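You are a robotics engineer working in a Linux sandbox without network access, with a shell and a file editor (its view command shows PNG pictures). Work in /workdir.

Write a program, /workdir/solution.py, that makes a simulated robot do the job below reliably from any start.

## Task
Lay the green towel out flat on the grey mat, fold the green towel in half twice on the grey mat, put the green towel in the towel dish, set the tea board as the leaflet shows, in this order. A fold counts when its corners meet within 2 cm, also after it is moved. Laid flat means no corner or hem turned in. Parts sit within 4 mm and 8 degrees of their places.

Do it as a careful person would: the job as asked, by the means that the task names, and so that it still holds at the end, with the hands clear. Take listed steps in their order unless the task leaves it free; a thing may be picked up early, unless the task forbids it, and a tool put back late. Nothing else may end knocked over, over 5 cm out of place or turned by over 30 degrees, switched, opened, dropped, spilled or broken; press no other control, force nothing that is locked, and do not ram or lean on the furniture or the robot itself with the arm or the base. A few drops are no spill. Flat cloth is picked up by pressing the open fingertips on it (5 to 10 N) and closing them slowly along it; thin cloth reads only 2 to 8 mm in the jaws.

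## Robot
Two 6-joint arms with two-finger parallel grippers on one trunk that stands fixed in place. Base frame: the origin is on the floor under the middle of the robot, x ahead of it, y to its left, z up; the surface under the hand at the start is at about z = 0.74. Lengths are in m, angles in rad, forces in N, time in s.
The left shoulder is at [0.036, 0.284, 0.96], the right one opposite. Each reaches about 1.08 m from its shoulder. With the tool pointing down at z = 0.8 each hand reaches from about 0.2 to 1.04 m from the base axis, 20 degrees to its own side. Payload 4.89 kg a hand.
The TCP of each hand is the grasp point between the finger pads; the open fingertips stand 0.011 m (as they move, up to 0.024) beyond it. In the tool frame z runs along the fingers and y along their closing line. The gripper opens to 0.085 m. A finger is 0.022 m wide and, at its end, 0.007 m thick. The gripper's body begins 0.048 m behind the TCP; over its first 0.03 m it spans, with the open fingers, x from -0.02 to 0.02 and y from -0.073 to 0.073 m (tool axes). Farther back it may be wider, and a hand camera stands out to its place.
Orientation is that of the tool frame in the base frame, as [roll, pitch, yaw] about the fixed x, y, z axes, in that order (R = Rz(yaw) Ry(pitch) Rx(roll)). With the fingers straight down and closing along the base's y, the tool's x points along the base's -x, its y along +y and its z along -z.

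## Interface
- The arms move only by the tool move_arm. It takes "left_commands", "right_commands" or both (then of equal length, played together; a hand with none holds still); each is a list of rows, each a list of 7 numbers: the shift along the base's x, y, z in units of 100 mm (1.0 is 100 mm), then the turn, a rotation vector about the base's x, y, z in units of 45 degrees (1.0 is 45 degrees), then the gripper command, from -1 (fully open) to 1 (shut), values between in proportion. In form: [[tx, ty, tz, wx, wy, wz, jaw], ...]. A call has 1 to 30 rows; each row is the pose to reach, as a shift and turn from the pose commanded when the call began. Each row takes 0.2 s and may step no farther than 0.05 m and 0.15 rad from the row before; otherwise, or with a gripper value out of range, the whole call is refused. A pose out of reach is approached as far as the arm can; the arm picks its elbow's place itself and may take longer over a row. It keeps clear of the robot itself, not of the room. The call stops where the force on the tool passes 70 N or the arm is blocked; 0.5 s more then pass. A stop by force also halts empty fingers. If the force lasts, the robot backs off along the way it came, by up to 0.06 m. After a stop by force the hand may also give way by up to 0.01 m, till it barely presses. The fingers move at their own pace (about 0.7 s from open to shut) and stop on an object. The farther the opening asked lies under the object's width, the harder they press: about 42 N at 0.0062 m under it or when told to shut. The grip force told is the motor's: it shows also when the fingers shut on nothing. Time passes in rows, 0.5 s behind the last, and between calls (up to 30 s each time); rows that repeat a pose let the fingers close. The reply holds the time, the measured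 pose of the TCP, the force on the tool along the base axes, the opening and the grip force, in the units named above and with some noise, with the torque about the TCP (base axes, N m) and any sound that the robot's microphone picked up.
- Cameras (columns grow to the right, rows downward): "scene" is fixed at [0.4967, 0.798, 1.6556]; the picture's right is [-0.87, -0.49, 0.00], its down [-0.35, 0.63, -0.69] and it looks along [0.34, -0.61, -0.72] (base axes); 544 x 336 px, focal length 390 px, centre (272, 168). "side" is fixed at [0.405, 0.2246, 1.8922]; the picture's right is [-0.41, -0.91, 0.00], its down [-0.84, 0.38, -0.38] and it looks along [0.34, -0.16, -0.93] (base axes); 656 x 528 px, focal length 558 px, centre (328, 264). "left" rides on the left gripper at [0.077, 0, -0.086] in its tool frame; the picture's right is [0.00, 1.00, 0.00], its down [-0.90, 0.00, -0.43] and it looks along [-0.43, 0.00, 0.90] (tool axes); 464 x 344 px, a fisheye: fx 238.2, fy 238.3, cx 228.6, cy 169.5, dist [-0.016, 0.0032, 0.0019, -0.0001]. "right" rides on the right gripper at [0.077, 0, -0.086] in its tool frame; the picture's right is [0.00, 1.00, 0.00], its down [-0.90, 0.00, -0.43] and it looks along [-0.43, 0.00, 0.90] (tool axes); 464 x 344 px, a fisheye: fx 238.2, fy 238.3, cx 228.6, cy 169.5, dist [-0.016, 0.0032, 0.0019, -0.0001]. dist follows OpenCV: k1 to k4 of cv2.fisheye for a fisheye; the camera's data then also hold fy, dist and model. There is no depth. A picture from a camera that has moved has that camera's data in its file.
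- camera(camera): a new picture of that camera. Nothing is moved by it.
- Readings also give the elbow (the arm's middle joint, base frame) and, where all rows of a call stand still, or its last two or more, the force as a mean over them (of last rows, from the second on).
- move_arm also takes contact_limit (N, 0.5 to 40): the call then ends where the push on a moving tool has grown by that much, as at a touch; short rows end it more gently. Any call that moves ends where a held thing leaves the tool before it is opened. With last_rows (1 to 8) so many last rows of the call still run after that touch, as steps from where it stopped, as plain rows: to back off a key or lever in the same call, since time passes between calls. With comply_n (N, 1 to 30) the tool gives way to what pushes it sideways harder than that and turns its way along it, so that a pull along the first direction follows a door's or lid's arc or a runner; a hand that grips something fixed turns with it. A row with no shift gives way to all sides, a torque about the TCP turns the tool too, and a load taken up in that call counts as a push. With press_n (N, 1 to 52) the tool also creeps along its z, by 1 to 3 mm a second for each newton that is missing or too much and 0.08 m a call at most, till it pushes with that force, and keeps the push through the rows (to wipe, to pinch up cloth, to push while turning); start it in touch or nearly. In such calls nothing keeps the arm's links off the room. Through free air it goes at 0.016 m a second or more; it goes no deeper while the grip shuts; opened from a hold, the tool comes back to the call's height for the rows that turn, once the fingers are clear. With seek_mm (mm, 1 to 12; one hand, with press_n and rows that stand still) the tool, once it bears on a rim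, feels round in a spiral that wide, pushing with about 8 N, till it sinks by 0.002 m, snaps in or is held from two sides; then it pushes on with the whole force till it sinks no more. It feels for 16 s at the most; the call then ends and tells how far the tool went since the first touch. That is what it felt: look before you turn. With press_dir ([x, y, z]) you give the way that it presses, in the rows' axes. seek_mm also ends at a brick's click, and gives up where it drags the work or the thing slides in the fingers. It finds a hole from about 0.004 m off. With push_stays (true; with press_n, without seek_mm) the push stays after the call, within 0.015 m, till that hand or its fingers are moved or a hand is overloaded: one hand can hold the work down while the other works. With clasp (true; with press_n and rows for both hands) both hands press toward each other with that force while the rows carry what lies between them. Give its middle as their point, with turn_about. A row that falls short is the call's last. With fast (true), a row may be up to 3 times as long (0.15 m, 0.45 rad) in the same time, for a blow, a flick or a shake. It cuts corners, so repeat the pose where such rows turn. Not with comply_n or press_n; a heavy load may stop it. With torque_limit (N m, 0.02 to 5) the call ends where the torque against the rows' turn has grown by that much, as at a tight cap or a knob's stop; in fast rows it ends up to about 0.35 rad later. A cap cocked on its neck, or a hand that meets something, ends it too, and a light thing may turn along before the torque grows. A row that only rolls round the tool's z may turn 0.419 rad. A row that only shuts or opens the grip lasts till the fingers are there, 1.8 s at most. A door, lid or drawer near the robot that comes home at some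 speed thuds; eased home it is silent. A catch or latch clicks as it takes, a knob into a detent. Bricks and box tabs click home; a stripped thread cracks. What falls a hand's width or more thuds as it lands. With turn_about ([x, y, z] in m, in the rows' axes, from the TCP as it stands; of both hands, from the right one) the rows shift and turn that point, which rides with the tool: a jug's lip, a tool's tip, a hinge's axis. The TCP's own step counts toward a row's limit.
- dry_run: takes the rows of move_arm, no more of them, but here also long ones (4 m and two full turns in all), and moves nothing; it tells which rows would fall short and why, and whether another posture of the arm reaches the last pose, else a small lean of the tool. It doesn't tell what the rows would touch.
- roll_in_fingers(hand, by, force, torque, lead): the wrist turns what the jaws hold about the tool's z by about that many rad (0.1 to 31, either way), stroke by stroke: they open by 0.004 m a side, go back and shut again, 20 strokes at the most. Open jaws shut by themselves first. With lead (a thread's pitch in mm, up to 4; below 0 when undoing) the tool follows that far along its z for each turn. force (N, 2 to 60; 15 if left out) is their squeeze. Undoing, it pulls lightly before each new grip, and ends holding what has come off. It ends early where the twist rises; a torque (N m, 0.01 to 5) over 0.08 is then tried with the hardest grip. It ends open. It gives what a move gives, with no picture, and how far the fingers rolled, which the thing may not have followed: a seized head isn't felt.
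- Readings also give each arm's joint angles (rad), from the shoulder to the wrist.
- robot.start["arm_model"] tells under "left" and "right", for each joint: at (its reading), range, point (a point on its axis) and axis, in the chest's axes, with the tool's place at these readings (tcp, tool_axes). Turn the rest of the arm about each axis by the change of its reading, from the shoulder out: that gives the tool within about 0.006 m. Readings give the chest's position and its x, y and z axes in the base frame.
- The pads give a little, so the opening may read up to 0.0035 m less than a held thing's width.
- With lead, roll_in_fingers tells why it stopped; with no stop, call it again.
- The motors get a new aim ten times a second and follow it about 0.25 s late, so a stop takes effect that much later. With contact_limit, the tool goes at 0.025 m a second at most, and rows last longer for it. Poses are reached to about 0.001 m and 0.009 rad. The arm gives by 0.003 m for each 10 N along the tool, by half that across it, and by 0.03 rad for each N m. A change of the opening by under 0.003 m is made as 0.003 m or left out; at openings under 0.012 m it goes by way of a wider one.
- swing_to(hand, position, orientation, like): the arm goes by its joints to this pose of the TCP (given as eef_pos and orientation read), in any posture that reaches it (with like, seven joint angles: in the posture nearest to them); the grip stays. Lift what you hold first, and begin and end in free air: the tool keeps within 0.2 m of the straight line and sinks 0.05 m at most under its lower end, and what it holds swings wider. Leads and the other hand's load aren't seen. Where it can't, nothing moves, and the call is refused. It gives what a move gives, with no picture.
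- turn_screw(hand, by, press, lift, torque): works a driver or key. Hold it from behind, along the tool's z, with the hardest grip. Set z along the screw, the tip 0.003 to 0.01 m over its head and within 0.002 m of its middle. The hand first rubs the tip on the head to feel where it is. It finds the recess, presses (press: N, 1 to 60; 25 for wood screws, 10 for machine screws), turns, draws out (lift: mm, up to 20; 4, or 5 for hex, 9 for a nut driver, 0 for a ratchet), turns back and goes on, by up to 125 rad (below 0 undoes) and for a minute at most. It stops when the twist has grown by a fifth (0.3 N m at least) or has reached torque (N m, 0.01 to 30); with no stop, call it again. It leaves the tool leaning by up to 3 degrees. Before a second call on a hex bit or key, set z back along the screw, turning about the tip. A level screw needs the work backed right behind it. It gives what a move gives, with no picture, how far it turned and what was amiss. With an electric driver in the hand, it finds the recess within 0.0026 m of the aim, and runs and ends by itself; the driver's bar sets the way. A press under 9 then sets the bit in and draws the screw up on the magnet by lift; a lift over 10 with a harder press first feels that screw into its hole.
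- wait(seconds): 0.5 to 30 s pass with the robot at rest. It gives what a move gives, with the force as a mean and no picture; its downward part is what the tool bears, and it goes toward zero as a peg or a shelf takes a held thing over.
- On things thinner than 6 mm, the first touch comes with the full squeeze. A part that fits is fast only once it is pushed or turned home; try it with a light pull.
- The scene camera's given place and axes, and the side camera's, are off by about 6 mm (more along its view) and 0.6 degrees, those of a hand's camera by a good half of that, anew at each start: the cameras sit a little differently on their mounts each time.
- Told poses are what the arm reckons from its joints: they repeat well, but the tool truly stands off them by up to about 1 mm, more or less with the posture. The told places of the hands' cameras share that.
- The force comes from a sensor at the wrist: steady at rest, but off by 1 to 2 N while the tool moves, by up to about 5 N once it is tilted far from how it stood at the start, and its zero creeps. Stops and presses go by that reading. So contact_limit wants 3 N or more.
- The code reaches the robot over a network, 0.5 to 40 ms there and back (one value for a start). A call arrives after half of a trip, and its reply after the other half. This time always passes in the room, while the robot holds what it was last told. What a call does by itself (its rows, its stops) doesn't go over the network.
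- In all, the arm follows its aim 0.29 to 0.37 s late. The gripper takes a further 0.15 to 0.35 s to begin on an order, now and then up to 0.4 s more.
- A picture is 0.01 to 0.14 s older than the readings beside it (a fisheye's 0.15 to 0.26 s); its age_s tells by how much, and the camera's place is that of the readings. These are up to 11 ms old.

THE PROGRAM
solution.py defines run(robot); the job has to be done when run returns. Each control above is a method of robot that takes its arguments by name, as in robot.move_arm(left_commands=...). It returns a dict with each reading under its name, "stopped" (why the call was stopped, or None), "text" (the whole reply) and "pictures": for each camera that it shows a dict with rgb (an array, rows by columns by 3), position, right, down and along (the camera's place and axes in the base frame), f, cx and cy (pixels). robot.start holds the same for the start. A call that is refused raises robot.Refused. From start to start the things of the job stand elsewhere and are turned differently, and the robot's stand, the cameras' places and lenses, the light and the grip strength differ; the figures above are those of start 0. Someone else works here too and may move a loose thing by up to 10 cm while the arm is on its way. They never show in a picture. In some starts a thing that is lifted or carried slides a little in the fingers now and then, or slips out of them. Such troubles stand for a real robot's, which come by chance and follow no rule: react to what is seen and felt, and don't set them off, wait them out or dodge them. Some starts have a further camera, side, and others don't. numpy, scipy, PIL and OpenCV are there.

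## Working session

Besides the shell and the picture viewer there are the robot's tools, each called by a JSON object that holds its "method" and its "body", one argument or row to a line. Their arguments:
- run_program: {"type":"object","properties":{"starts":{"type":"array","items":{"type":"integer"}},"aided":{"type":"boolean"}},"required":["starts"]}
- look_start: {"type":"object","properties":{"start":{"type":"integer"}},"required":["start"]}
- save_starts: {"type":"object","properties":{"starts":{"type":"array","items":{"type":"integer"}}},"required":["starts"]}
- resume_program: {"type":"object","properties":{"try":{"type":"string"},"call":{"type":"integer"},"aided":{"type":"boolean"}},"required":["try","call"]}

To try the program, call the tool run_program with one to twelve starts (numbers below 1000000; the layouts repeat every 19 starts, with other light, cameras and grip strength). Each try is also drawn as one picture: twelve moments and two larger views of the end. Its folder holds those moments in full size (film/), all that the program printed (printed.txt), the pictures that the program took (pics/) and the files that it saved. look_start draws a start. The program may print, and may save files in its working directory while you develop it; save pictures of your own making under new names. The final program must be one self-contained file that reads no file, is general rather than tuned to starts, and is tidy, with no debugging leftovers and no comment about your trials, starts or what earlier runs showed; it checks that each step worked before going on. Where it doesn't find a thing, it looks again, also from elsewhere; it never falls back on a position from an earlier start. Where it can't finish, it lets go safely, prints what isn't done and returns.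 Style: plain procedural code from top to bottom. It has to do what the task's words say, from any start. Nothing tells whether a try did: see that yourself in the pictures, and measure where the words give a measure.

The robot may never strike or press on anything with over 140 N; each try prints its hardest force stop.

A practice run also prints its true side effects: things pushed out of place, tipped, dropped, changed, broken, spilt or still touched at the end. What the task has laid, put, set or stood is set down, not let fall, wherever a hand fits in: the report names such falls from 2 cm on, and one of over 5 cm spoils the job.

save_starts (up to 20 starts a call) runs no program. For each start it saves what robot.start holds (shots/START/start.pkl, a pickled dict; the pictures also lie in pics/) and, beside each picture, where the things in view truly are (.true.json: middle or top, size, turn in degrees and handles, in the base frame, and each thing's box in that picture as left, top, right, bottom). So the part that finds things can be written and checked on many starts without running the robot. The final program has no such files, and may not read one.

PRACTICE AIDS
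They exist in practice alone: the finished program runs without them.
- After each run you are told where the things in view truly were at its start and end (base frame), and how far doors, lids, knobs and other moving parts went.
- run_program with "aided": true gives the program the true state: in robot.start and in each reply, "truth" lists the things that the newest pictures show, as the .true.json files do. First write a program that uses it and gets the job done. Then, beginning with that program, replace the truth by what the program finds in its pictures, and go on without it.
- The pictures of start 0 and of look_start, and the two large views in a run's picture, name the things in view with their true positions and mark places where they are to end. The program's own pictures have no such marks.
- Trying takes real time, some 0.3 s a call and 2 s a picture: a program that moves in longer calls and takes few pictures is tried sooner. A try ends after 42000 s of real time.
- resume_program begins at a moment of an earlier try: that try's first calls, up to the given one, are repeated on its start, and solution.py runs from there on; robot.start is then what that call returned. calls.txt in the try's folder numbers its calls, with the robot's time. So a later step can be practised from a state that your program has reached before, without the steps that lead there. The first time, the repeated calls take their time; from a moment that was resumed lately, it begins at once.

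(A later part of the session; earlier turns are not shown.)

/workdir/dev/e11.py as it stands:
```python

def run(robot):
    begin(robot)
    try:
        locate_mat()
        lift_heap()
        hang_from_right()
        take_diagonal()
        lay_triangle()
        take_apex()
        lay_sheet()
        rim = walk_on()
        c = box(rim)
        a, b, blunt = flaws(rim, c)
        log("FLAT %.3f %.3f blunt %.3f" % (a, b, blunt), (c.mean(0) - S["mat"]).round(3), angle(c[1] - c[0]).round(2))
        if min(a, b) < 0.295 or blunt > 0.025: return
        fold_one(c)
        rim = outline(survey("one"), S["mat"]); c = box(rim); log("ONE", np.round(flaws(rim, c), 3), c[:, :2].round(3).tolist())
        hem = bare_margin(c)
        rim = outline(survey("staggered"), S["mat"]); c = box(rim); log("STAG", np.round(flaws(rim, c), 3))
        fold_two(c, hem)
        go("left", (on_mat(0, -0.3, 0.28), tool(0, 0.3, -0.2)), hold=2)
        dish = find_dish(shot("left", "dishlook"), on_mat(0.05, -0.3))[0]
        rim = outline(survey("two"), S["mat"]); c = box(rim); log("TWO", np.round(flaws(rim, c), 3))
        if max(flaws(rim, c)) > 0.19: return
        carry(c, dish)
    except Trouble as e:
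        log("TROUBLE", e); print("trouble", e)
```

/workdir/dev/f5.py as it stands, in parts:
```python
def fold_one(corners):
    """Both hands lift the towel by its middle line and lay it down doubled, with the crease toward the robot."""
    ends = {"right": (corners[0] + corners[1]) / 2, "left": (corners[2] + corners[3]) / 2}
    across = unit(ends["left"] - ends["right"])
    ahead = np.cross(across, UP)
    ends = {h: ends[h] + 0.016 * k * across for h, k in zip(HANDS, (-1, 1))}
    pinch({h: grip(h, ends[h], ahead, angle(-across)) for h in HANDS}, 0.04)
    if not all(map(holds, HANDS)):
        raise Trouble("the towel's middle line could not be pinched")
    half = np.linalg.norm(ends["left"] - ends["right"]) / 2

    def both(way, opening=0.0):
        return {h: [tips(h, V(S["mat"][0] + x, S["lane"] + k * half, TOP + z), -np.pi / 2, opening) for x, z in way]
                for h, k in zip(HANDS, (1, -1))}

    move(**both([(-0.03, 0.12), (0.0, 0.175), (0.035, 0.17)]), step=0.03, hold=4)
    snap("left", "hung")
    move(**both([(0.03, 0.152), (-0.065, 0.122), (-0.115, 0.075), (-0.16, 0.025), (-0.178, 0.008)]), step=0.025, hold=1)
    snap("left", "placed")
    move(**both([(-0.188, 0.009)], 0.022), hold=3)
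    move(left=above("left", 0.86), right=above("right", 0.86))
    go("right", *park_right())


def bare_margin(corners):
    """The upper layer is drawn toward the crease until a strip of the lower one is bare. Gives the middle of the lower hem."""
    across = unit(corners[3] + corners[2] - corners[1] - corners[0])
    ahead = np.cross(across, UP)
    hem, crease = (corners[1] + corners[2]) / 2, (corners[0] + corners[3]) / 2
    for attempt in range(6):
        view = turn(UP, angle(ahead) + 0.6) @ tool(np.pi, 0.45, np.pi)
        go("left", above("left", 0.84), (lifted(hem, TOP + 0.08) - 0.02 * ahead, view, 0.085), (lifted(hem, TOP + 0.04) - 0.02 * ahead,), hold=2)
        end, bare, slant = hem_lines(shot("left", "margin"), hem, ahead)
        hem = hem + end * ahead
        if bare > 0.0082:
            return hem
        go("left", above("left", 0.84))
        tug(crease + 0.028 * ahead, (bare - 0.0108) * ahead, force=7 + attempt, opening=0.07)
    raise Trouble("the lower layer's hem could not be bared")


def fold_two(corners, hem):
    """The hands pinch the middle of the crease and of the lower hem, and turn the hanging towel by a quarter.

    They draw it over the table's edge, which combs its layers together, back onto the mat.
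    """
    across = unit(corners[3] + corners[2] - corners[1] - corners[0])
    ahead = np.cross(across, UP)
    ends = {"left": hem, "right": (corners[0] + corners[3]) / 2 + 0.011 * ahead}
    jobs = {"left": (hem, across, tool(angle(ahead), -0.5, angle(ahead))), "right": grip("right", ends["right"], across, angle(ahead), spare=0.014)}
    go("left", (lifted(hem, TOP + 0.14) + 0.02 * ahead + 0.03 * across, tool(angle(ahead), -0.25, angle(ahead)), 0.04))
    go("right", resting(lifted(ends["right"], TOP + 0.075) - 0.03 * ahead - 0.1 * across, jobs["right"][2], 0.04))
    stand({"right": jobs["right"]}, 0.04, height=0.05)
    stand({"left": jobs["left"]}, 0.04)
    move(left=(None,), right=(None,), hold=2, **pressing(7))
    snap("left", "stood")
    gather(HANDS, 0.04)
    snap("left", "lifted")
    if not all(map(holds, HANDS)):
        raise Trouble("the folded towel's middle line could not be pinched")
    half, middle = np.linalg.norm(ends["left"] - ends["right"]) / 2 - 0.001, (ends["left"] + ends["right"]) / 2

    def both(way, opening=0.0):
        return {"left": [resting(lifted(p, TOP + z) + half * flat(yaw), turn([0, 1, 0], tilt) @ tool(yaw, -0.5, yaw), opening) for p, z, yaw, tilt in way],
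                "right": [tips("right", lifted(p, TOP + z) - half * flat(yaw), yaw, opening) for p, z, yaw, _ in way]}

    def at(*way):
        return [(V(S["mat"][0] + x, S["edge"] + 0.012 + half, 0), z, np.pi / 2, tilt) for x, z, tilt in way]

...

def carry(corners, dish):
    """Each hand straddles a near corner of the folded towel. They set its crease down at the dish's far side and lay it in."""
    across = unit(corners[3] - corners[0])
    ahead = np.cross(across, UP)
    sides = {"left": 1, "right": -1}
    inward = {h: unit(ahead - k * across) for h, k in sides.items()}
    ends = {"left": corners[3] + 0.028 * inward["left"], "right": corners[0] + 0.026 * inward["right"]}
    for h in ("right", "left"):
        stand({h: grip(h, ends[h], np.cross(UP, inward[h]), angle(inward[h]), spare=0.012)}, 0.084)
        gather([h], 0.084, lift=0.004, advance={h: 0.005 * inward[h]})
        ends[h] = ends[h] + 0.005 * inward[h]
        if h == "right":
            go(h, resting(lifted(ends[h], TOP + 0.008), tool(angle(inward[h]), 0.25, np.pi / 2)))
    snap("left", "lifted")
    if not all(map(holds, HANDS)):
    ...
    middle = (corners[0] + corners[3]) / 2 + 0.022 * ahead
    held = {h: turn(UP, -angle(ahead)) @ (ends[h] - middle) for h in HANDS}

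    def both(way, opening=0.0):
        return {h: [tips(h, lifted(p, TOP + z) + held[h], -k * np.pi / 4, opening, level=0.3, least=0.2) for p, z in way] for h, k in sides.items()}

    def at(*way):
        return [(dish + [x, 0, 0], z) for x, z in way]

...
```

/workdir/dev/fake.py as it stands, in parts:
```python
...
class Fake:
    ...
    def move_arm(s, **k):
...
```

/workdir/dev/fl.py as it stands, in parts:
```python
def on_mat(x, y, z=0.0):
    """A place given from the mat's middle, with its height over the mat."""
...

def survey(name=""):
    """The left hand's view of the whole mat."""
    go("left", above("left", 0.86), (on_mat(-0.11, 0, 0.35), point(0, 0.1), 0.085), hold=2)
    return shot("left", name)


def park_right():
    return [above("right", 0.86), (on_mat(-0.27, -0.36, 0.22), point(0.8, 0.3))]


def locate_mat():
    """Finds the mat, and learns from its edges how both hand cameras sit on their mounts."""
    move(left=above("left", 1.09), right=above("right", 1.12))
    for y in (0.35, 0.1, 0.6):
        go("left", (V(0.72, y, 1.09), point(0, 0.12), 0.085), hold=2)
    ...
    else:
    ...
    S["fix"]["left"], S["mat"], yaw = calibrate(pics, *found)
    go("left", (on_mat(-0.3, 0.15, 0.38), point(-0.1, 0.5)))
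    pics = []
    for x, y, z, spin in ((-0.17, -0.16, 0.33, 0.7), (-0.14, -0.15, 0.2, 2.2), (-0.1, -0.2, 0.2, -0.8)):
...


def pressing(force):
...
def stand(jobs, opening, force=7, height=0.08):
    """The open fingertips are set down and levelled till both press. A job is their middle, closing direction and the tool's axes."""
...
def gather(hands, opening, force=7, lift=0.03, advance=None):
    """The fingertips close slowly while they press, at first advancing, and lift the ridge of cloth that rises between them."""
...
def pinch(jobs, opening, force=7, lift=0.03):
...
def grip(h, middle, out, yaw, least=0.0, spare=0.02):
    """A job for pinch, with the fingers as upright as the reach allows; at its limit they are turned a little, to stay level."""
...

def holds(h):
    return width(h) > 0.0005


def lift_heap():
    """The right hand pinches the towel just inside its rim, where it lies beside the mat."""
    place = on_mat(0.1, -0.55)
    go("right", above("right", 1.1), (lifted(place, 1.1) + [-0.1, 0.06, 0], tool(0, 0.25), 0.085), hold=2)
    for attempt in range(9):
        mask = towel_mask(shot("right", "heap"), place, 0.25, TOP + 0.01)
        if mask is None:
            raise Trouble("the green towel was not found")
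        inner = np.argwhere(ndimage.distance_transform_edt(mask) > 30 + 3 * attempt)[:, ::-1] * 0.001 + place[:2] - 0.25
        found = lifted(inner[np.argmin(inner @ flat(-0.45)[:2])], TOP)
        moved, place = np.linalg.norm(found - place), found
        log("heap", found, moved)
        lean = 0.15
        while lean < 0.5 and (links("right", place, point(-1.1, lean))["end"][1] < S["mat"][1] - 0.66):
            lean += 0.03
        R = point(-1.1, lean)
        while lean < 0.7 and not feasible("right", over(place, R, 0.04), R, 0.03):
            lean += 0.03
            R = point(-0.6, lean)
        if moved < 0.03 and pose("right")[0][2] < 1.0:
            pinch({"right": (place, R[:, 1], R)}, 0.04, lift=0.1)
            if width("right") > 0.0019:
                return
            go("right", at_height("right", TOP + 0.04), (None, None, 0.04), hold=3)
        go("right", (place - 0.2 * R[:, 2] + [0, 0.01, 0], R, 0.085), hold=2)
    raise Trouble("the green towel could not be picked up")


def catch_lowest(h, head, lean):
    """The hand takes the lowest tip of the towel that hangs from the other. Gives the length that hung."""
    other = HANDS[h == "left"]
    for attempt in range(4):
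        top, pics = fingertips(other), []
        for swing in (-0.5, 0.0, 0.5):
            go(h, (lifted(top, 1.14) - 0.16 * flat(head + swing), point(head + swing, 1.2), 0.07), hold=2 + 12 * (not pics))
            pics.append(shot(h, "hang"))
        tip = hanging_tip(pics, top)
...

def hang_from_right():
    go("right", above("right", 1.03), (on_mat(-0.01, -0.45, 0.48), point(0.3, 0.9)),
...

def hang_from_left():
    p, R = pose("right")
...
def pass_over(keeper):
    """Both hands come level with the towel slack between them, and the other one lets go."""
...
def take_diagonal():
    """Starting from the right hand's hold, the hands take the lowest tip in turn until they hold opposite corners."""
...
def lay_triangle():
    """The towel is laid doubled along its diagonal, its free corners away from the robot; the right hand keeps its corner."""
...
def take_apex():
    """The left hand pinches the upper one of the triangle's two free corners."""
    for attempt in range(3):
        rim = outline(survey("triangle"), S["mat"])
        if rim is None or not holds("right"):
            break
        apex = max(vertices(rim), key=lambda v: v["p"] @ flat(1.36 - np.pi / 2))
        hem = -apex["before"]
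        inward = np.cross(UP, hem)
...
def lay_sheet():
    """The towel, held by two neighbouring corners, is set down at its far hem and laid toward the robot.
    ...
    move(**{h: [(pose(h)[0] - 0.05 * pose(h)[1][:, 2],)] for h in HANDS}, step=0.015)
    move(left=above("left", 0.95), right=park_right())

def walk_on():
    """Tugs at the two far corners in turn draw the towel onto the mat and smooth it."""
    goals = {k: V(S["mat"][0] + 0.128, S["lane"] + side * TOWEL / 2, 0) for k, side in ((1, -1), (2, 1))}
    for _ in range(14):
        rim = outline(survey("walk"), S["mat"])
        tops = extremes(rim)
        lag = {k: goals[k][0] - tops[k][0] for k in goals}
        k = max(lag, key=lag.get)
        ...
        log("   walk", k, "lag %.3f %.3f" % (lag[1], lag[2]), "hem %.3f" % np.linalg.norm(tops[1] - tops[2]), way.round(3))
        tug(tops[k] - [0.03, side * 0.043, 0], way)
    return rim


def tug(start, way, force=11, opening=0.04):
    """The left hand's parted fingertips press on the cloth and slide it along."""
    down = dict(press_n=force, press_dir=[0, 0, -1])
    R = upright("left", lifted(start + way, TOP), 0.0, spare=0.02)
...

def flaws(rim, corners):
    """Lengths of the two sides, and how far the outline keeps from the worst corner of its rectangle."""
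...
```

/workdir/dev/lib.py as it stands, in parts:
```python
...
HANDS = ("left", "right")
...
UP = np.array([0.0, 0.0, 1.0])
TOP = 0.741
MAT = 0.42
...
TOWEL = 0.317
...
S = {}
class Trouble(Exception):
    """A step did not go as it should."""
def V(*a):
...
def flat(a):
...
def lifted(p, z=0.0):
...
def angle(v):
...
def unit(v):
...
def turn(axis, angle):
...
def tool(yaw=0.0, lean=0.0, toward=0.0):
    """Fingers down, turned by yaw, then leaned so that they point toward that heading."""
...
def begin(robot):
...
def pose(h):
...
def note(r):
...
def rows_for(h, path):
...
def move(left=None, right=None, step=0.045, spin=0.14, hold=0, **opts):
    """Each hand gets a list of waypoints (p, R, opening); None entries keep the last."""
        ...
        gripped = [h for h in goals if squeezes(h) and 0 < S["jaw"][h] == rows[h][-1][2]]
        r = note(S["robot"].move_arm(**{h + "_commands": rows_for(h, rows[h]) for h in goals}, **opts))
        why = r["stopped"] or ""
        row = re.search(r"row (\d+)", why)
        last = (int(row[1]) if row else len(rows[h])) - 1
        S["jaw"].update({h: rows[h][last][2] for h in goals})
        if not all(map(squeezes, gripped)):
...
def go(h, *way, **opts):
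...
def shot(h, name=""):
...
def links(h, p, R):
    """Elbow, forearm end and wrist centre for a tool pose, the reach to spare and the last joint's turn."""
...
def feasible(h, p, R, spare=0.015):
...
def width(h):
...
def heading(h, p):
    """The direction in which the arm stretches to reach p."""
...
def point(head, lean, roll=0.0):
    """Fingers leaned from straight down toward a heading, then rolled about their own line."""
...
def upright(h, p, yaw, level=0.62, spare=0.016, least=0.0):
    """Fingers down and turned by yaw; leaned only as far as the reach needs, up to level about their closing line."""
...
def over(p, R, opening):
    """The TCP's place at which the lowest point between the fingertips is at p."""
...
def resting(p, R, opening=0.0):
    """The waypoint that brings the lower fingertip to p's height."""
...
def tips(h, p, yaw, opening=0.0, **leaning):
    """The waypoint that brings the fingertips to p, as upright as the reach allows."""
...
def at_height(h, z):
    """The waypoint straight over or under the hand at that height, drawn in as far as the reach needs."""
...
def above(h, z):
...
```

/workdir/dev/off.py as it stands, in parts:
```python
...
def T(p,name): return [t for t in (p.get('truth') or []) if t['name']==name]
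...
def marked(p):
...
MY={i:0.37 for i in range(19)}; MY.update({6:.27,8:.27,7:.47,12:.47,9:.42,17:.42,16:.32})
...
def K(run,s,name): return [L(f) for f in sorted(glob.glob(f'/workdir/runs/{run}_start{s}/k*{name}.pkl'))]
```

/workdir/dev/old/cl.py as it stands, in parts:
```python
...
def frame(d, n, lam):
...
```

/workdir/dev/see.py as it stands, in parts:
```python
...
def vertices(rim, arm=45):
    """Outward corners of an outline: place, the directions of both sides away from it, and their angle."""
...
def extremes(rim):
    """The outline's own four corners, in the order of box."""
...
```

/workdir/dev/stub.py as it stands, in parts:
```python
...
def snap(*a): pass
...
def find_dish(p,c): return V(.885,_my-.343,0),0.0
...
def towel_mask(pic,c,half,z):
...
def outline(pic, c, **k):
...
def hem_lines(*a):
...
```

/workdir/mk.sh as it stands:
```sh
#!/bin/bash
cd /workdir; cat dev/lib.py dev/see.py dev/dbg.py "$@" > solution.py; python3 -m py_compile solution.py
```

```bash
cd /workdir && cp dev/fl.py dev/old/fl_062.py && cp dev/f5.py dev/old/f5_062.py && python3 - <<'E'
s=open('dev/fl.py').read()
def sub(a,b,n=1):
    global s
    assert s.count(a)>=1,a
    s=s.replace(a,b)
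sub('''def survey(name=""):
    """The left hand's view of the whole mat."""
    go("left", above("left", 0.86), (on_mat(-0.11, 0, 0.35), point(0, 0.1), 0.085), hold=2)
    return shot("left", name)


def park_right():
    return [above("right", 0.86), (on_mat(-0.27, -0.36, 0.22), point(0.8, 0.3))]
''','''def survey(name=""):
    """The towel's outline as the left hand sees it from over the mat."""
    for y in (0, -0.05):
        go("left", above("left", 0.86), (on_mat(-0.11, y, 0.35), point(0, 0.1), 0.085), hold=2)
        rim = outline(shot("left", name), S["mat"])
        if rim is not None:
            return rim
    raise Trouble("the green towel does not lie on the mat")


def parking(h):
    """The waypoints that take a hand out of the other one's way."""
    return [above(h, 0.86), (on_mat(-0.3, 0.15, 0.38), point(-0.1, 0.5)) if h == "left" else (on_mat(-0.27, -0.36, 0.22), point(0.8, 0.3))]
''')
sub('''    go("left", (on_mat(-0.3, 0.15, 0.38), point(-0.1, 0.5)))
    pics = []''','''    go("left", *parking("left"))
    pics = []''')
sub('''right=park_right())''','''right=parking("right"))''')
a=s.index('def holds(h):'); b=s.index('def catch_lowest')
s=s[:a]+'''def holds(h):
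    return S["jaw"][h] == 0 and width(h) > 0.0005


def over_heap(h, place):
    """The tool's axes for a pinch at that place. The right hand leans so that its forearm stays over this table."""
    if h == "left":
        return upright(h, place, heading(h, place), spare=0.03, least=0.1)
    lean = 0.15
    while lean < 0.5 and links(h, place, point(-1.1, lean))["end"][1] < S["side"] + 0.02:
        lean += 0.03
    R = point(-1.1, lean)
    while lean < 0.7 and not feasible(h, over(place, R, 0.04), R, 0.03):
        lean += 0.03
        R = point(-0.6, lean)
    return R


def lift_heap(h):
    """The hand pinches the towel well inside its rim, if it lies on that hand's part of the table."""
    place, half = (on_mat(0, -0.08), 0.33) if h == "left" else (on_mat(0.1, -0.55), 0.25)
    go(h, above(h, 1.1), (lifted(place, 1.1) + [-0.1, 0.06, 0], tool(0, 0.25), 0.085), hold=2)
    for attempt in range(9):
        mask = towel_mask(shot(h, "heap"), place, half, TOP + 0.01)
        depth = ndimage.distance_transform_edt(mask) if mask is not None else np.zeros((1, 1))
        inner = np.argwhere(depth > min(30 + 3 * attempt, max(20, depth.max() - 3)))[:, ::-1] * 0.001 + place[:2] - half
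        inner = inner[inner[:, 0] > S["front"] + 0.02]
        if not len(inner):
            break
        found = lifted(inner[np.argmin(np.linalg.norm(inner - S["mat"][:2], axis=1) if h == "left" else inner @ flat(-0.45)[:2])], TOP)
        moved, place, R = np.linalg.norm(found - place), found, over_heap(h, found)
        log("heap", h, found, moved)
        if moved < 0.03 and pose(h)[0][2] < 1.0:
            pinch({h: (place, R[:, 1], R)}, 0.04, lift=0.1)
            if width(h) > 0.0019 - 0.0001 * attempt:
                return True
            go(h, at_height(h, TOP + 0.04), (None, None, 0.04), hold=3)
        go(h, (place - 0.2 * R[:, 2] + [0, 0.01, 0], R, 0.085), hold=2)
    go(h, above(h, 1.1), *parking(h)[1:])
    return False


def pick_up(hands):
    """The hands look for the towel in that order, and it ends up hanging from the right one."""
    h = next((h for h in hands if lift_heap(h)), None)
    if h is None:
        raise Trouble("the green towel was not found or could not be picked up")
    if h == "right":
        go("right", above("right", 1.03), (on_mat(-0.01, -0.45, 0.48), point(0.3, 0.9)),
           (on_mat(-0.07, -0.22, 0.62), point(heading("right", on_mat(-0.07, -0.22)), 1.35)))
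    else:
        go("left", above("left", 1.15))
        hang_from_left()
        catch_lowest("right", 0.55, 1.7)
        pass_over("right")


def put_down():
    """Whatever the hands still hold of the towel is lowered onto the mat and let go, and both draw back."""
    keeper = next((h for h in HANDS if holds(h) and pose(h)[0][2] > 0.82), None)
    for h in sorted(HANDS[::-1], key=lambda h: h == keeper):
        if h == keeper:
            go(h, above(h, 1.25), *[tips(h, on_mat(-0.08, -0.1, z), heading(h, S["mat"]), least=0.2) for z in (0.5, 0.04)])
        go(h, (None, None, max(0.05, S["jaw"][h])), hold=3)
        go(h, (pose(h)[0] - 0.06 * pose(h)[1][:, 2],))
        go(h, above(h, 1.03), *parking(h)[1:])


'''+s[b:]
a=s.index('def hang_from_right():'); b=s.index('def hang_from_left')
s=s[:a]+s[b:]
sub('''        rim = outline(survey("triangle"), S["mat"])
        if rim is None or not holds("right"):
            break
        apex = max(vertices(rim), key=lambda v: v["p"] @ flat(1.36 - np.pi / 2))
''','''        apex = max(vertices(survey("triangle")), key=lambda v: v["p"] @ flat(1.36 - np.pi / 2), default=None)
        if apex is None or not holds("right"):
            break
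''')
sub('''        rim = outline(survey("walk"), S["mat"])
        tops = extremes(rim)
''','''        rim = survey("walk")
        tops = extremes(rim)
        if np.linalg.norm(tops[1] - tops[2]) < 0.8 * TOWEL or min(tops[1][0], tops[2][0]) < S["front"] + 0.13:
            raise Trouble("the towel did not come down spread out")
''')
sub('''        tug(tops[k] - [0.03, side * 0.043, 0], way)
    return rim
''','''        tug(tops[k] - [0.03, side * 0.043, 0], way)
    corners, sides, blunt = measure(rim)
    log("FLAT", sides.round(3), "blunt %.3f" % blunt, (corners.mean(0) - S["mat"]).round(3), angle(corners[1] - corners[0]).round(2))
    if sides.min() < TOWEL - 0.014 or blunt > 0.014 or abs(corners - S["mat"]).max() > MAT / 2 + 0.008:
        raise Trouble("the towel does not lie flat on the mat")
    return corners
''')
sub('''"""Tugs at the two far corners in turn draw the towel onto the mat and smooth it."""''','''"""Tugs at the two far corners in turn draw the towel onto the mat and smooth it. Gives its corners."""''')
a=s.index('def flaws(')
s=s[:a]+'''def measure(rim):
    """The corners of an outline's rectangle, its two sides, and how far the outline keeps from the worst corner."""
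    corners = box(rim)
    return corners, np.linalg.norm(corners[[1, 3]] - corners[0], axis=1), max(np.linalg.norm(rim - c[:2], axis=1).min() for c in corners)
'''
open('dev/fl.py','w').write(s)

s=open('dev/f5.py').read()
a=s.index('def fold_one'); b=s.index('def bare_margin')
s=s[:a]+'''def withdraw():
    """The open fingers rise slowly off the towel, and the right hand makes way."""
    move(**{h: above(h, pose(h)[0][2] + 0.03) for h in HANDS}, step=0.01)
    move(**{h: above(h, 0.86) for h in HANDS})
    go("right", *parking("right"))


def fold_one(corners):
    """Both hands lift the towel by its middle line and lay it down doubled, with the crease toward the robot. Gives its corners."""
    ends = {"right": (corners[0] + corners[1]) / 2, "left": (corners[2] + corners[3]) / 2}
    across, least = unit(ends["left"] - ends["right"]), {"left": 0.0, "right": 0.55}
    ends = {h: ends[h] + 0.016 * k * across for h, k in zip(HANDS, (-1, 1))}
    pinch({h: grip(h, ends[h], np.cross(across, UP), angle(-across), least[h]) for h in HANDS}, 0.04)
    if not all(map(holds, HANDS)):
        raise Trouble("the towel's middle line could not be pinched")
    half = np.linalg.norm(ends["left"] - ends["right"]) / 2

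    def both(way, opening=0.0):
        return {h: [tips(h, V(S["mat"][0] + x, S["lane"] + k * half, TOP + z), -np.pi / 2, opening, least=least[h]) for x, z in way]
                for h, k in zip(HANDS, (1, -1))}

    move(**both([(-0.03, 0.12), (0.0, 0.175), (0.035, 0.17)]), step=0.03, hold=4)
    snap("left", "hung")
    move(**both([(0.035, 0.152), (0.015, 0.138), (-0.06, 0.13), (-0.115, 0.075), (-0.16, 0.025), (-0.178, 0.008)]), step=0.025, hold=1)
    snap("left", "placed")
    move(**both([(-0.178, 0.009)], 0.02), hold=3)
    move(**both([(-0.19, 0.012)], 0.04), hold=2)
    snap("left", "opened")
    withdraw()
    corners, sides, blunt = measure(survey("one"))
    log("ONE", sides.round(3), "blunt %.3f" % blunt)
    if abs(sides - [TOWEL / 2, TOWEL]).max() > 0.01 or blunt > 0.012:
        raise Trouble("the corners of the first fold do not meet")
    return corners


'''+s[b:]
sub('''        if bare > 0.0082:
            return hem
        go("left", above("left", 0.84))
        tug(crease + 0.028 * ahead, (bare - 0.0108) * ahead, force=7 + attempt, opening=0.07)
''','''        if bare > 0.008 - 0.0002 * attempt:
            return hem
        go("left", above("left", 0.84))
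        tug(crease + 0.028 * ahead, min(bare - 0.0115, -0.0055) * ahead, force=7 + attempt, opening=0.07)
''')
a=s.index('    ends = {"left": hem, "right"'); b=s.index('    half, middle = np.linalg.norm(ends["left"] - ends["right"]) / 2 - 0.001')
s=s[:a]+'''    R = tool(angle(ahead), -0.5, angle(ahead))
    go("left", resting(lifted(hem, TOP + 0.14) + 0.02 * ahead, tool(angle(ahead), -0.25, angle(ahead)), 0.085), resting(lifted(hem, TOP + 0.03), R, 0.085), hold=2)
    ends = {"left": hem + (hem_lines(shot("left", "hem"), hem, ahead)[0] - 0.0015) * ahead, "right": (corners[0] + corners[3]) / 2 + 0.011 * ahead}
    go("left", (lifted(hem, TOP + 0.14) + 0.02 * ahead + 0.03 * across, tool(angle(ahead), -0.25, angle(ahead)), 0.04))
    go("right", resting(lifted(ends["right"], TOP + 0.075) - 0.03 * ahead - 0.1 * across, grip("right", ends["right"], across, angle(ahead), spare=0.014)[2], 0.04))
    stand({"right": grip("right", ends["right"], across, angle(ahead), spare=0.014)}, 0.04, height=0.05)
    for hands in (HANDS, ["left"], ["left"], ["left"]):
        stand({"left": (ends["left"], across, R)}, 0.04)
        move(**{h: (None,) for h in hands}, hold=2, **pressing(7))
        snap("left", "stood")
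        gather(hands, 0.04, lift=0.006)
        if holds("left"):
            break
        ends["left"] = ends["left"] - 0.0015 * ahead
    move(**{h: above(h, pose(h)[0][2] + 0.024) for h in HANDS})
    snap("left", "lifted")
    if not all(map(holds, HANDS)):
        raise Trouble("the folded towel's middle line could not be pinched")
'''+s[b:]
a=s.index('    def both(way, opening=0.0):\n        return {"left": [resting(lifted(p, TOP + z) + half'); b=s.index('def carry')
s=s[:a]+'''    def both(way, opening=0.0):
        return {"left": [resting(lifted(p, TOP + z) + half * flat(yaw), tool(yaw, -0.5, yaw), opening) for p, z, yaw in way],
                "right": [tips("right", lifted(p, TOP + z) - half * flat(yaw), yaw, opening) for p, z, yaw in way]}

    def at(*way):
        return [(V(S["mat"][0] + x, S["edge"] + 0.012 + half, 0), z, np.pi / 2) for x, z in way]

    goal = at((-0.13, 0))[0][0]
    move(**both([(middle + (goal - middle) * shift, z, angle(ahead) * (1 - t) + np.pi / 2 * t) for shift, z, t in
                 ((0.1, 0.075, 0), (0.5, 0.125, 0.1), (0.9, 0.175, 0.3), (1, 0.175, 0.5), (1, 0.175, 0.75), (1, 0.175, 1))]), step=0.03, spin=0.1)
    if not all(map(holds, HANDS)):
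        raise Trouble("the towel slipped out of the fingers")
    move(**both(at((-0.29, 0.17), (-0.3, 0.1))), step=0.04, hold=2)
    snap("left", "hung")
    move(**both(at((-0.19, 0.095), (-0.115, 0.055), (-0.065, 0.018), (-0.05, 0.008))), step=0.025, hold=1)
    snap("left", "placed")
    move(**both(at((-0.04, 0.01)), 0.024), hold=4)
    withdraw()
    corners, sides, blunt = measure(survey("two"))
    log("TWO", sides.round(3), "blunt %.3f" % blunt)
    if abs(sides - TOWEL / 2).max() > 0.011 or blunt > 0.02:
        raise Trouble("the corners of the second fold do not meet")
    return corners


def locate_dish():
    """The dish's middle and its axes, as the left hand sees them."""
    for x, y, z in ((0, -0.3, 0.28), (-0.05, -0.25, 0.35), (-0.05, -0.1, 0.4)):
        go("left", (on_mat(x, y, z), tool(0, 0.3, -0.2), 0.085), hold=2)
        found = find_dish(shot("left", "dishlook"), on_mat(x + 0.05, y))
        if found:
            S["dish"] = found[0], turn(UP, found[1])
            return
    raise Trouble("the towel dish was not found")


'''+s[b:]
sub('def carry(corners, dish):','def carry(corners):')
sub('''    held = {h: turn(UP, -angle(ahead)) @ (ends[h] - middle) for h in HANDS}
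''','''    dish, frame = S["dish"]
    held = {h: frame @ turn(UP, -angle(ahead)) @ (ends[h] - middle) for h in HANDS}
''')
sub("held[h], -k * np.pi / 4, opening","held[h], angle(frame[:, 0]) - k * np.pi / 4, opening")
sub("return [(dish + [x, 0, 0], z) for x, z in way]","return [(dish + x * frame[:, 0], z) for x, z in way]")
a=s.index('    move(left=above("left", 0.86), right=above("right", 0.86))\n    go("right", *park_right())\n    go("left", (lifted(dish')
s=s[:a]+'''    withdraw()
    go("left", (lifted(dish, 0.94) + [0.03, 0.02, 0], tool(0, 0.35, -0.3), 0.085), hold=2)
    rim = outline(shot("left", "dish"), dish, TOP + 0.008, 0.2)
    if rim is None:
        raise Trouble("the towel is not in the dish")
    corners, sides, blunt = measure(rim)
    log("DISH", sides.round(3), "blunt %.3f" % blunt, abs((corners - dish) @ frame).max(0).round(3))
    if abs(sides - TOWEL / 2).max() > 0.016 or blunt > 0.022 or abs((lifted(rim.mean(0)) - dish) @ frame).max() > 0.025:
        raise Trouble("the towel does not lie neatly folded in the dish")


def put_towel_away(hands):
    """Lays the towel out, folds it twice and puts it in the dish."""
    pick_up(hands)
    take_diagonal()
    lay_triangle()
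    take_apex()
    lay_sheet()
    corners = fold_one(walk_on())
    hem = bare_margin(corners)
    corners = fold_two(box(survey("staggered")), hem)
    locate_dish()
    carry(corners)
'''
open('dev/f5.py','w').write(s)

s=open('dev/lib.py').read()
sub('''        r = note(S["robot"].move_arm(**{h + "_commands": rows_for(h, rows[h]) for h in goals}, **opts))
''','''        try:
            r = note(S["robot"].move_arm(**{h + "_commands": rows_for(h, rows[h]) for h in goals}, **opts))
        except S["robot"].Refused as refusal:
            raise Trouble(str(refusal))
''')
open('dev/lib.py','w').write(s)
open('dev/e11.py','w').write('''
def run(robot):
    begin(robot)
    try:
        locate_mat()
        for attempt in range(2):
            try:
                put_towel_away(HANDS if attempt else HANDS[::-1])
                break
            except Trouble as e:
                log("TROUBLE", e); print("again", e)
                put_down()
    except Trouble as e:
        log("TROUBLE", e); print("trouble", e)
''')
E
cat dev/stub.py dev/fake.py
```

```text
import json as _j, glob as _g
_st={"k":0}
_my=truth("grey mat",_fake.start)[0]["top"][1]
def shot(cam,name=""): _st["name"]=name; return name
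def snap(*a): pass
def find_mat(p,c): return V(.81,_my,0),0.0
def find_dish(p,c): return V(.885,_my-.343,0),0.0
def find_board(p,c): return V(.67,.113 if which() in (1,4) else _my-.315,0),1.6
def calibrate(p,m,y): return np.zeros(6),m,y
def towel_mask(pic,c,half,z):
    t=truth("green towel",_fake.start)[0]["centre"]; X,Y=np.meshgrid(*[np.arange(-half,half,.001)]*2)
    return np.hypot(X+c[0]-t[0],Y+c[1]-t[1])<.07
def hanging_tip(pics,top):
    _st["k"]+=1
    return top-[0,0,(.3 if top[1]<_my-.2 and top[0]>.72 else .33 if _st["k"]<4 and _st.get("twice") else .42)]
_st["twice"]=True
def outline(pic, c, **k):
    x,y=.77,_my-.01; way=1
    if pic=="triangle":
        A=V(0.60,_my-0.2); P=[A,A+0.3*flat(1.36-.78)[:2],A+.424*flat(1.36)[:2]]
    elif pic=="walk":
        _st["w"]=_st.get("w",-1)+1; n=_st["w"]; y=S["lane"]; a=min(.94,.82+.05*((n+1)//2)); b=min(.94,.821+.05*(n//2))
        P=[V(.62,y-.158),V(a,y-.158),V(b,y+.158),V(.62,y+.158)]
    else:
        x0,x1,y0,y1={"over":(.55,.81,y-.158,y+.158),"flat":(x-.158,x+.158,y-.158,y+.158),"one":(.607,.771,S["lane"]-.158,S["lane"]+.158),"two":(.615,.778,S["edge"]+.01,S["edge"]+.172)}[pic.replace("staggered","one")]
        P=[V(x0,y0),V(x1,y0),V(x1,y1),V(x0,y1)]
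    n=len(P)
    return np.concatenate([np.linspace(P[i],P[(i+1)%n],int(np.linalg.norm(P[i]-P[(i+1)%n])*1000),endpoint=False) for i in range(n)])
def width(h): return max(0.003,S["now"][h+"_gripper_width"])
_T=Trouble
class Trouble(Exception):
    def __init__(s,*a):
        import traceback; print(a,[f.line[:60] for f in traceback.extract_stack()[2:-2]]); print(open('log.txt').read().split('\n')[-2][:300])
def hem_lines(*a):
    _st["h"]=_st.get("h",0)+1; return 0.0,0.01*(_st["h"]>1),0.0
"""Kinematic stand-in for the robot: runs solution.py offline to catch errors in paths."""
import sys, pickle, json, glob, os, numpy as np
from scipy.spatial.transform import Rotation as Rot
def segd(a,b,c,d):
    t=np.linspace(0,1,9)[:,None]; return np.linalg.norm((a+(b-a)*t)[:,None]-(c+(d-c)*t)[None],axis=-1).min()
class Fake:
    class Refused(Exception): pass
    def __init__(s, i, g, t0=None):
        s.start = pickle.load(open(f'/workdir/shots/{i}/start.pkl','rb')); s.g=g
        th={}
        for f in glob.glob(f'/workdir/shots/{i}/pics/*.true.json'):
            for t in json.load(open(f))['things']: th[(t['name'],str(t.get('centre',t.get('top'))))]=t
        s.start['truth']=list(th.values()); s.now=dict(s.start); s.held=None; s.gap=(9,); s.spare={'left':(9,),'right':(9,)}; s.n=0
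    def caps(s,h,p,R):
        k=s.g['links'](h,p,R); b=np.array([.06,.42 if h=='left' else -.42,.96]); m=k['end']+k['across']*.134
        s.spare[h]=min(s.spare[h],(round(k['spare'],3),s.n))
        o=k['across']*.138
        return [(b+o,k['elbow']+o,.06),(k['elbow']+o,k['elbow'],.06),(k['elbow'],k['end'],.05),(k['end'],m,.05),(m,k['wrist'],.05),(k['wrist'],p-.06*R[:,2],.045),(p-.06*R[:,2],p,.012),(p-.055*R[:,2]-.05*R[:,1],p-.055*R[:,2]+.05*R[:,1],.018),(p-.09*R[:,2],p-.09*R[:,2]+.08*R[:,0],.022)]
    def move_arm(s, **k):
        n=dict(s.now); s.n+=1; P={}
        N=len(k.get('left_commands') or k.get('right_commands'))
        for h in ('left','right'):
            rows=k.get(h+'_commands'); p0=np.array(n[h+'_eef_pos']); R0=Rot.from_euler('xyz',n[h+'_orientation'])
            P[h]=[(p0,R0.as_matrix())]*N
            if rows:
                a=np.array([[0]*7]+rows,float); f=3 if k.get('fast') else 1
                assert len(rows)<=30 and np.linalg.norm(np.diff(a[:,:3],axis=0),axis=1).max()<=0.5*f
                P[h]=[(p0+r[:3]*.1,(Rot.from_rotvec(r[3:6]*np.pi/4)*R0).as_matrix()) for r in a[1:]]
                n[h+'_eef_pos']=P[h][-1][0].round(4).tolist()
                n[h+'_orientation']=Rot.from_matrix(P[h][-1][1]).as_euler('xyz').tolist()
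                n[h+'_gripper_width']=max(0.0015,(1-a[-1,6])*.0425); n['time_s']=s.now['time_s']+.2*len(rows)+.5
                if a[-1,6]>.9 and s.now[h+'_gripper_width']>0.01: s.held=h
        for l,r in zip(P['left'],P['right']):
            A,B=s.caps('left',*l),s.caps('right',*r)
            s.gap=min(s.gap,min((round(segd(a[0],a[1],b[0],b[1])-a[2]-b[2]+0.02*(i>=5 and j>=3),3),s.n,i,j) for i,a in enumerate(A) for j,b in enumerate(B)))
        if s.gap[0]<0.03 and s.gap[1]==s.n:
            import traceback; print('   gap',s.gap,[f.line[:50] for f in traceback.extract_stack()[2:-2]][:2],np.round(l[0],3),np.round(r[0],3))
        if s.gap[0]<0.03: s.gap=(9,)
        if s.held:
            p=np.array(n[s.held+'_eef_pos'])
            for t in n['truth']:
                if t['name']=='green towel': t['own_corners']=(np.array([[0,0,-(.41 if p[2]>1.35 else .16)],[.05,0,-.15],[0,.05,-.1],[0,0,0]])+p).tolist()
        s.now=n; return n
    def camera(s, camera): return s.now
    def wait(s, seconds): return s.now
if __name__=='__main__':
    os.makedirs('/tmp/fake',exist_ok=True); os.chdir('/tmp/fake')
    for i in map(int,sys.argv[1:]):
        if os.path.exists('log.txt'): os.remove('log.txt')
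        g={}; exec(compile(open('/workdir/solution.py').read(),'solution.py','exec'),g); r=Fake(i,g); g['_fake']=r
        if os.path.exists('/workdir/dev/stub.py'): exec(open('/workdir/dev/stub.py').read(),g)
        try: g['run'](r); print(i,'ok',round(r.now['time_s']),'gap',[float(x) for x in r.gap],'spare',{h:[float(x) for x in v] for h,v in r.spare.items()})
        except Exception as e:
            import traceback; print(i,repr(e),[f.line[:70] for f in traceback.extract_tb(e.__traceback__)[1:4]]); print(open('log.txt').read().split('\n')[-2][:300])
```

```bash
cd /workdir && rm -f v/a.png && cat > /tmp/t15.py <<'E'
exec(open('/workdir/dev/off.py').read())
exec(open('/workdir/dev/fl.py').read())
ims=[]
for s in (3,4,6,7,12,16):
    p=K('062',s,'left_dish')[0]; d=V(.885,MY[s]-.343,0)
    rim=outline(p,d,TOP+.008,.2); c,sides,blunt=measure(rim); o=np.array(T(p,'green towel')[0]['own_corners'])
    print(s,sides.round(3),round(blunt,3),(rim.mean(0)-d[:2]).round(3),'spread %.3f'%np.linalg.norm(o[:,None]-o,axis=-1).max(), (o-d)[:,:2].round(3).tolist(), o[:,2])
    ims.append(marked(p))
cv2.imwrite('v/a.png',np.vstack([np.hstack(ims[:3]),np.hstack(ims[3:])]))
E
python3 /tmp/t15.py
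```

```text
3 [0.158 0.154] 0.023 [-0.015 -0.006] spread 0.028 [[-0.091, 0.055], [-0.074, 0.046], [-0.093, 0.067], [-0.094, 0.066]] [0.751 0.745 0.745 0.746]
4 [0.147 0.144] 0.012 [ 0.004 -0.01 ] spread 0.034 [[-0.056, 0.045], [-0.049, 0.069], [-0.064, 0.058], [-0.054, 0.065]] [0.755 0.773 0.745 0.758]
6 [0.157 0.145] 0.011 [ 0.008 -0.009] spread 0.014 [[-0.058, 0.066], [-0.065, 0.069], [-0.067, 0.066], [-0.067, 0.065]] [0.745 0.757 0.75  0.745]
7 [0.158 0.152] 0.015 [-0.   -0.01] spread 0.017 [[-0.079, 0.064], [-0.07, 0.065], [-0.063, 0.068], [-0.076, 0.063]] [0.745 0.754 0.747 0.745]
12 [0.157 0.154] 0.007 [ 0.008 -0.019] spread 0.010 [[-0.063, 0.063], [-0.064, 0.065], [-0.065, 0.067], [-0.064, 0.06]] [0.745 0.755 0.749 0.746]
16 [0.155 0.156] 0.011 [ 0.004 -0.008] spread 0.015 [[-0.076, 0.054], [-0.072, 0.051], [-0.073, 0.065], [-0.079, 0.059]] [0.754 0.745 0.745 0.747]
```

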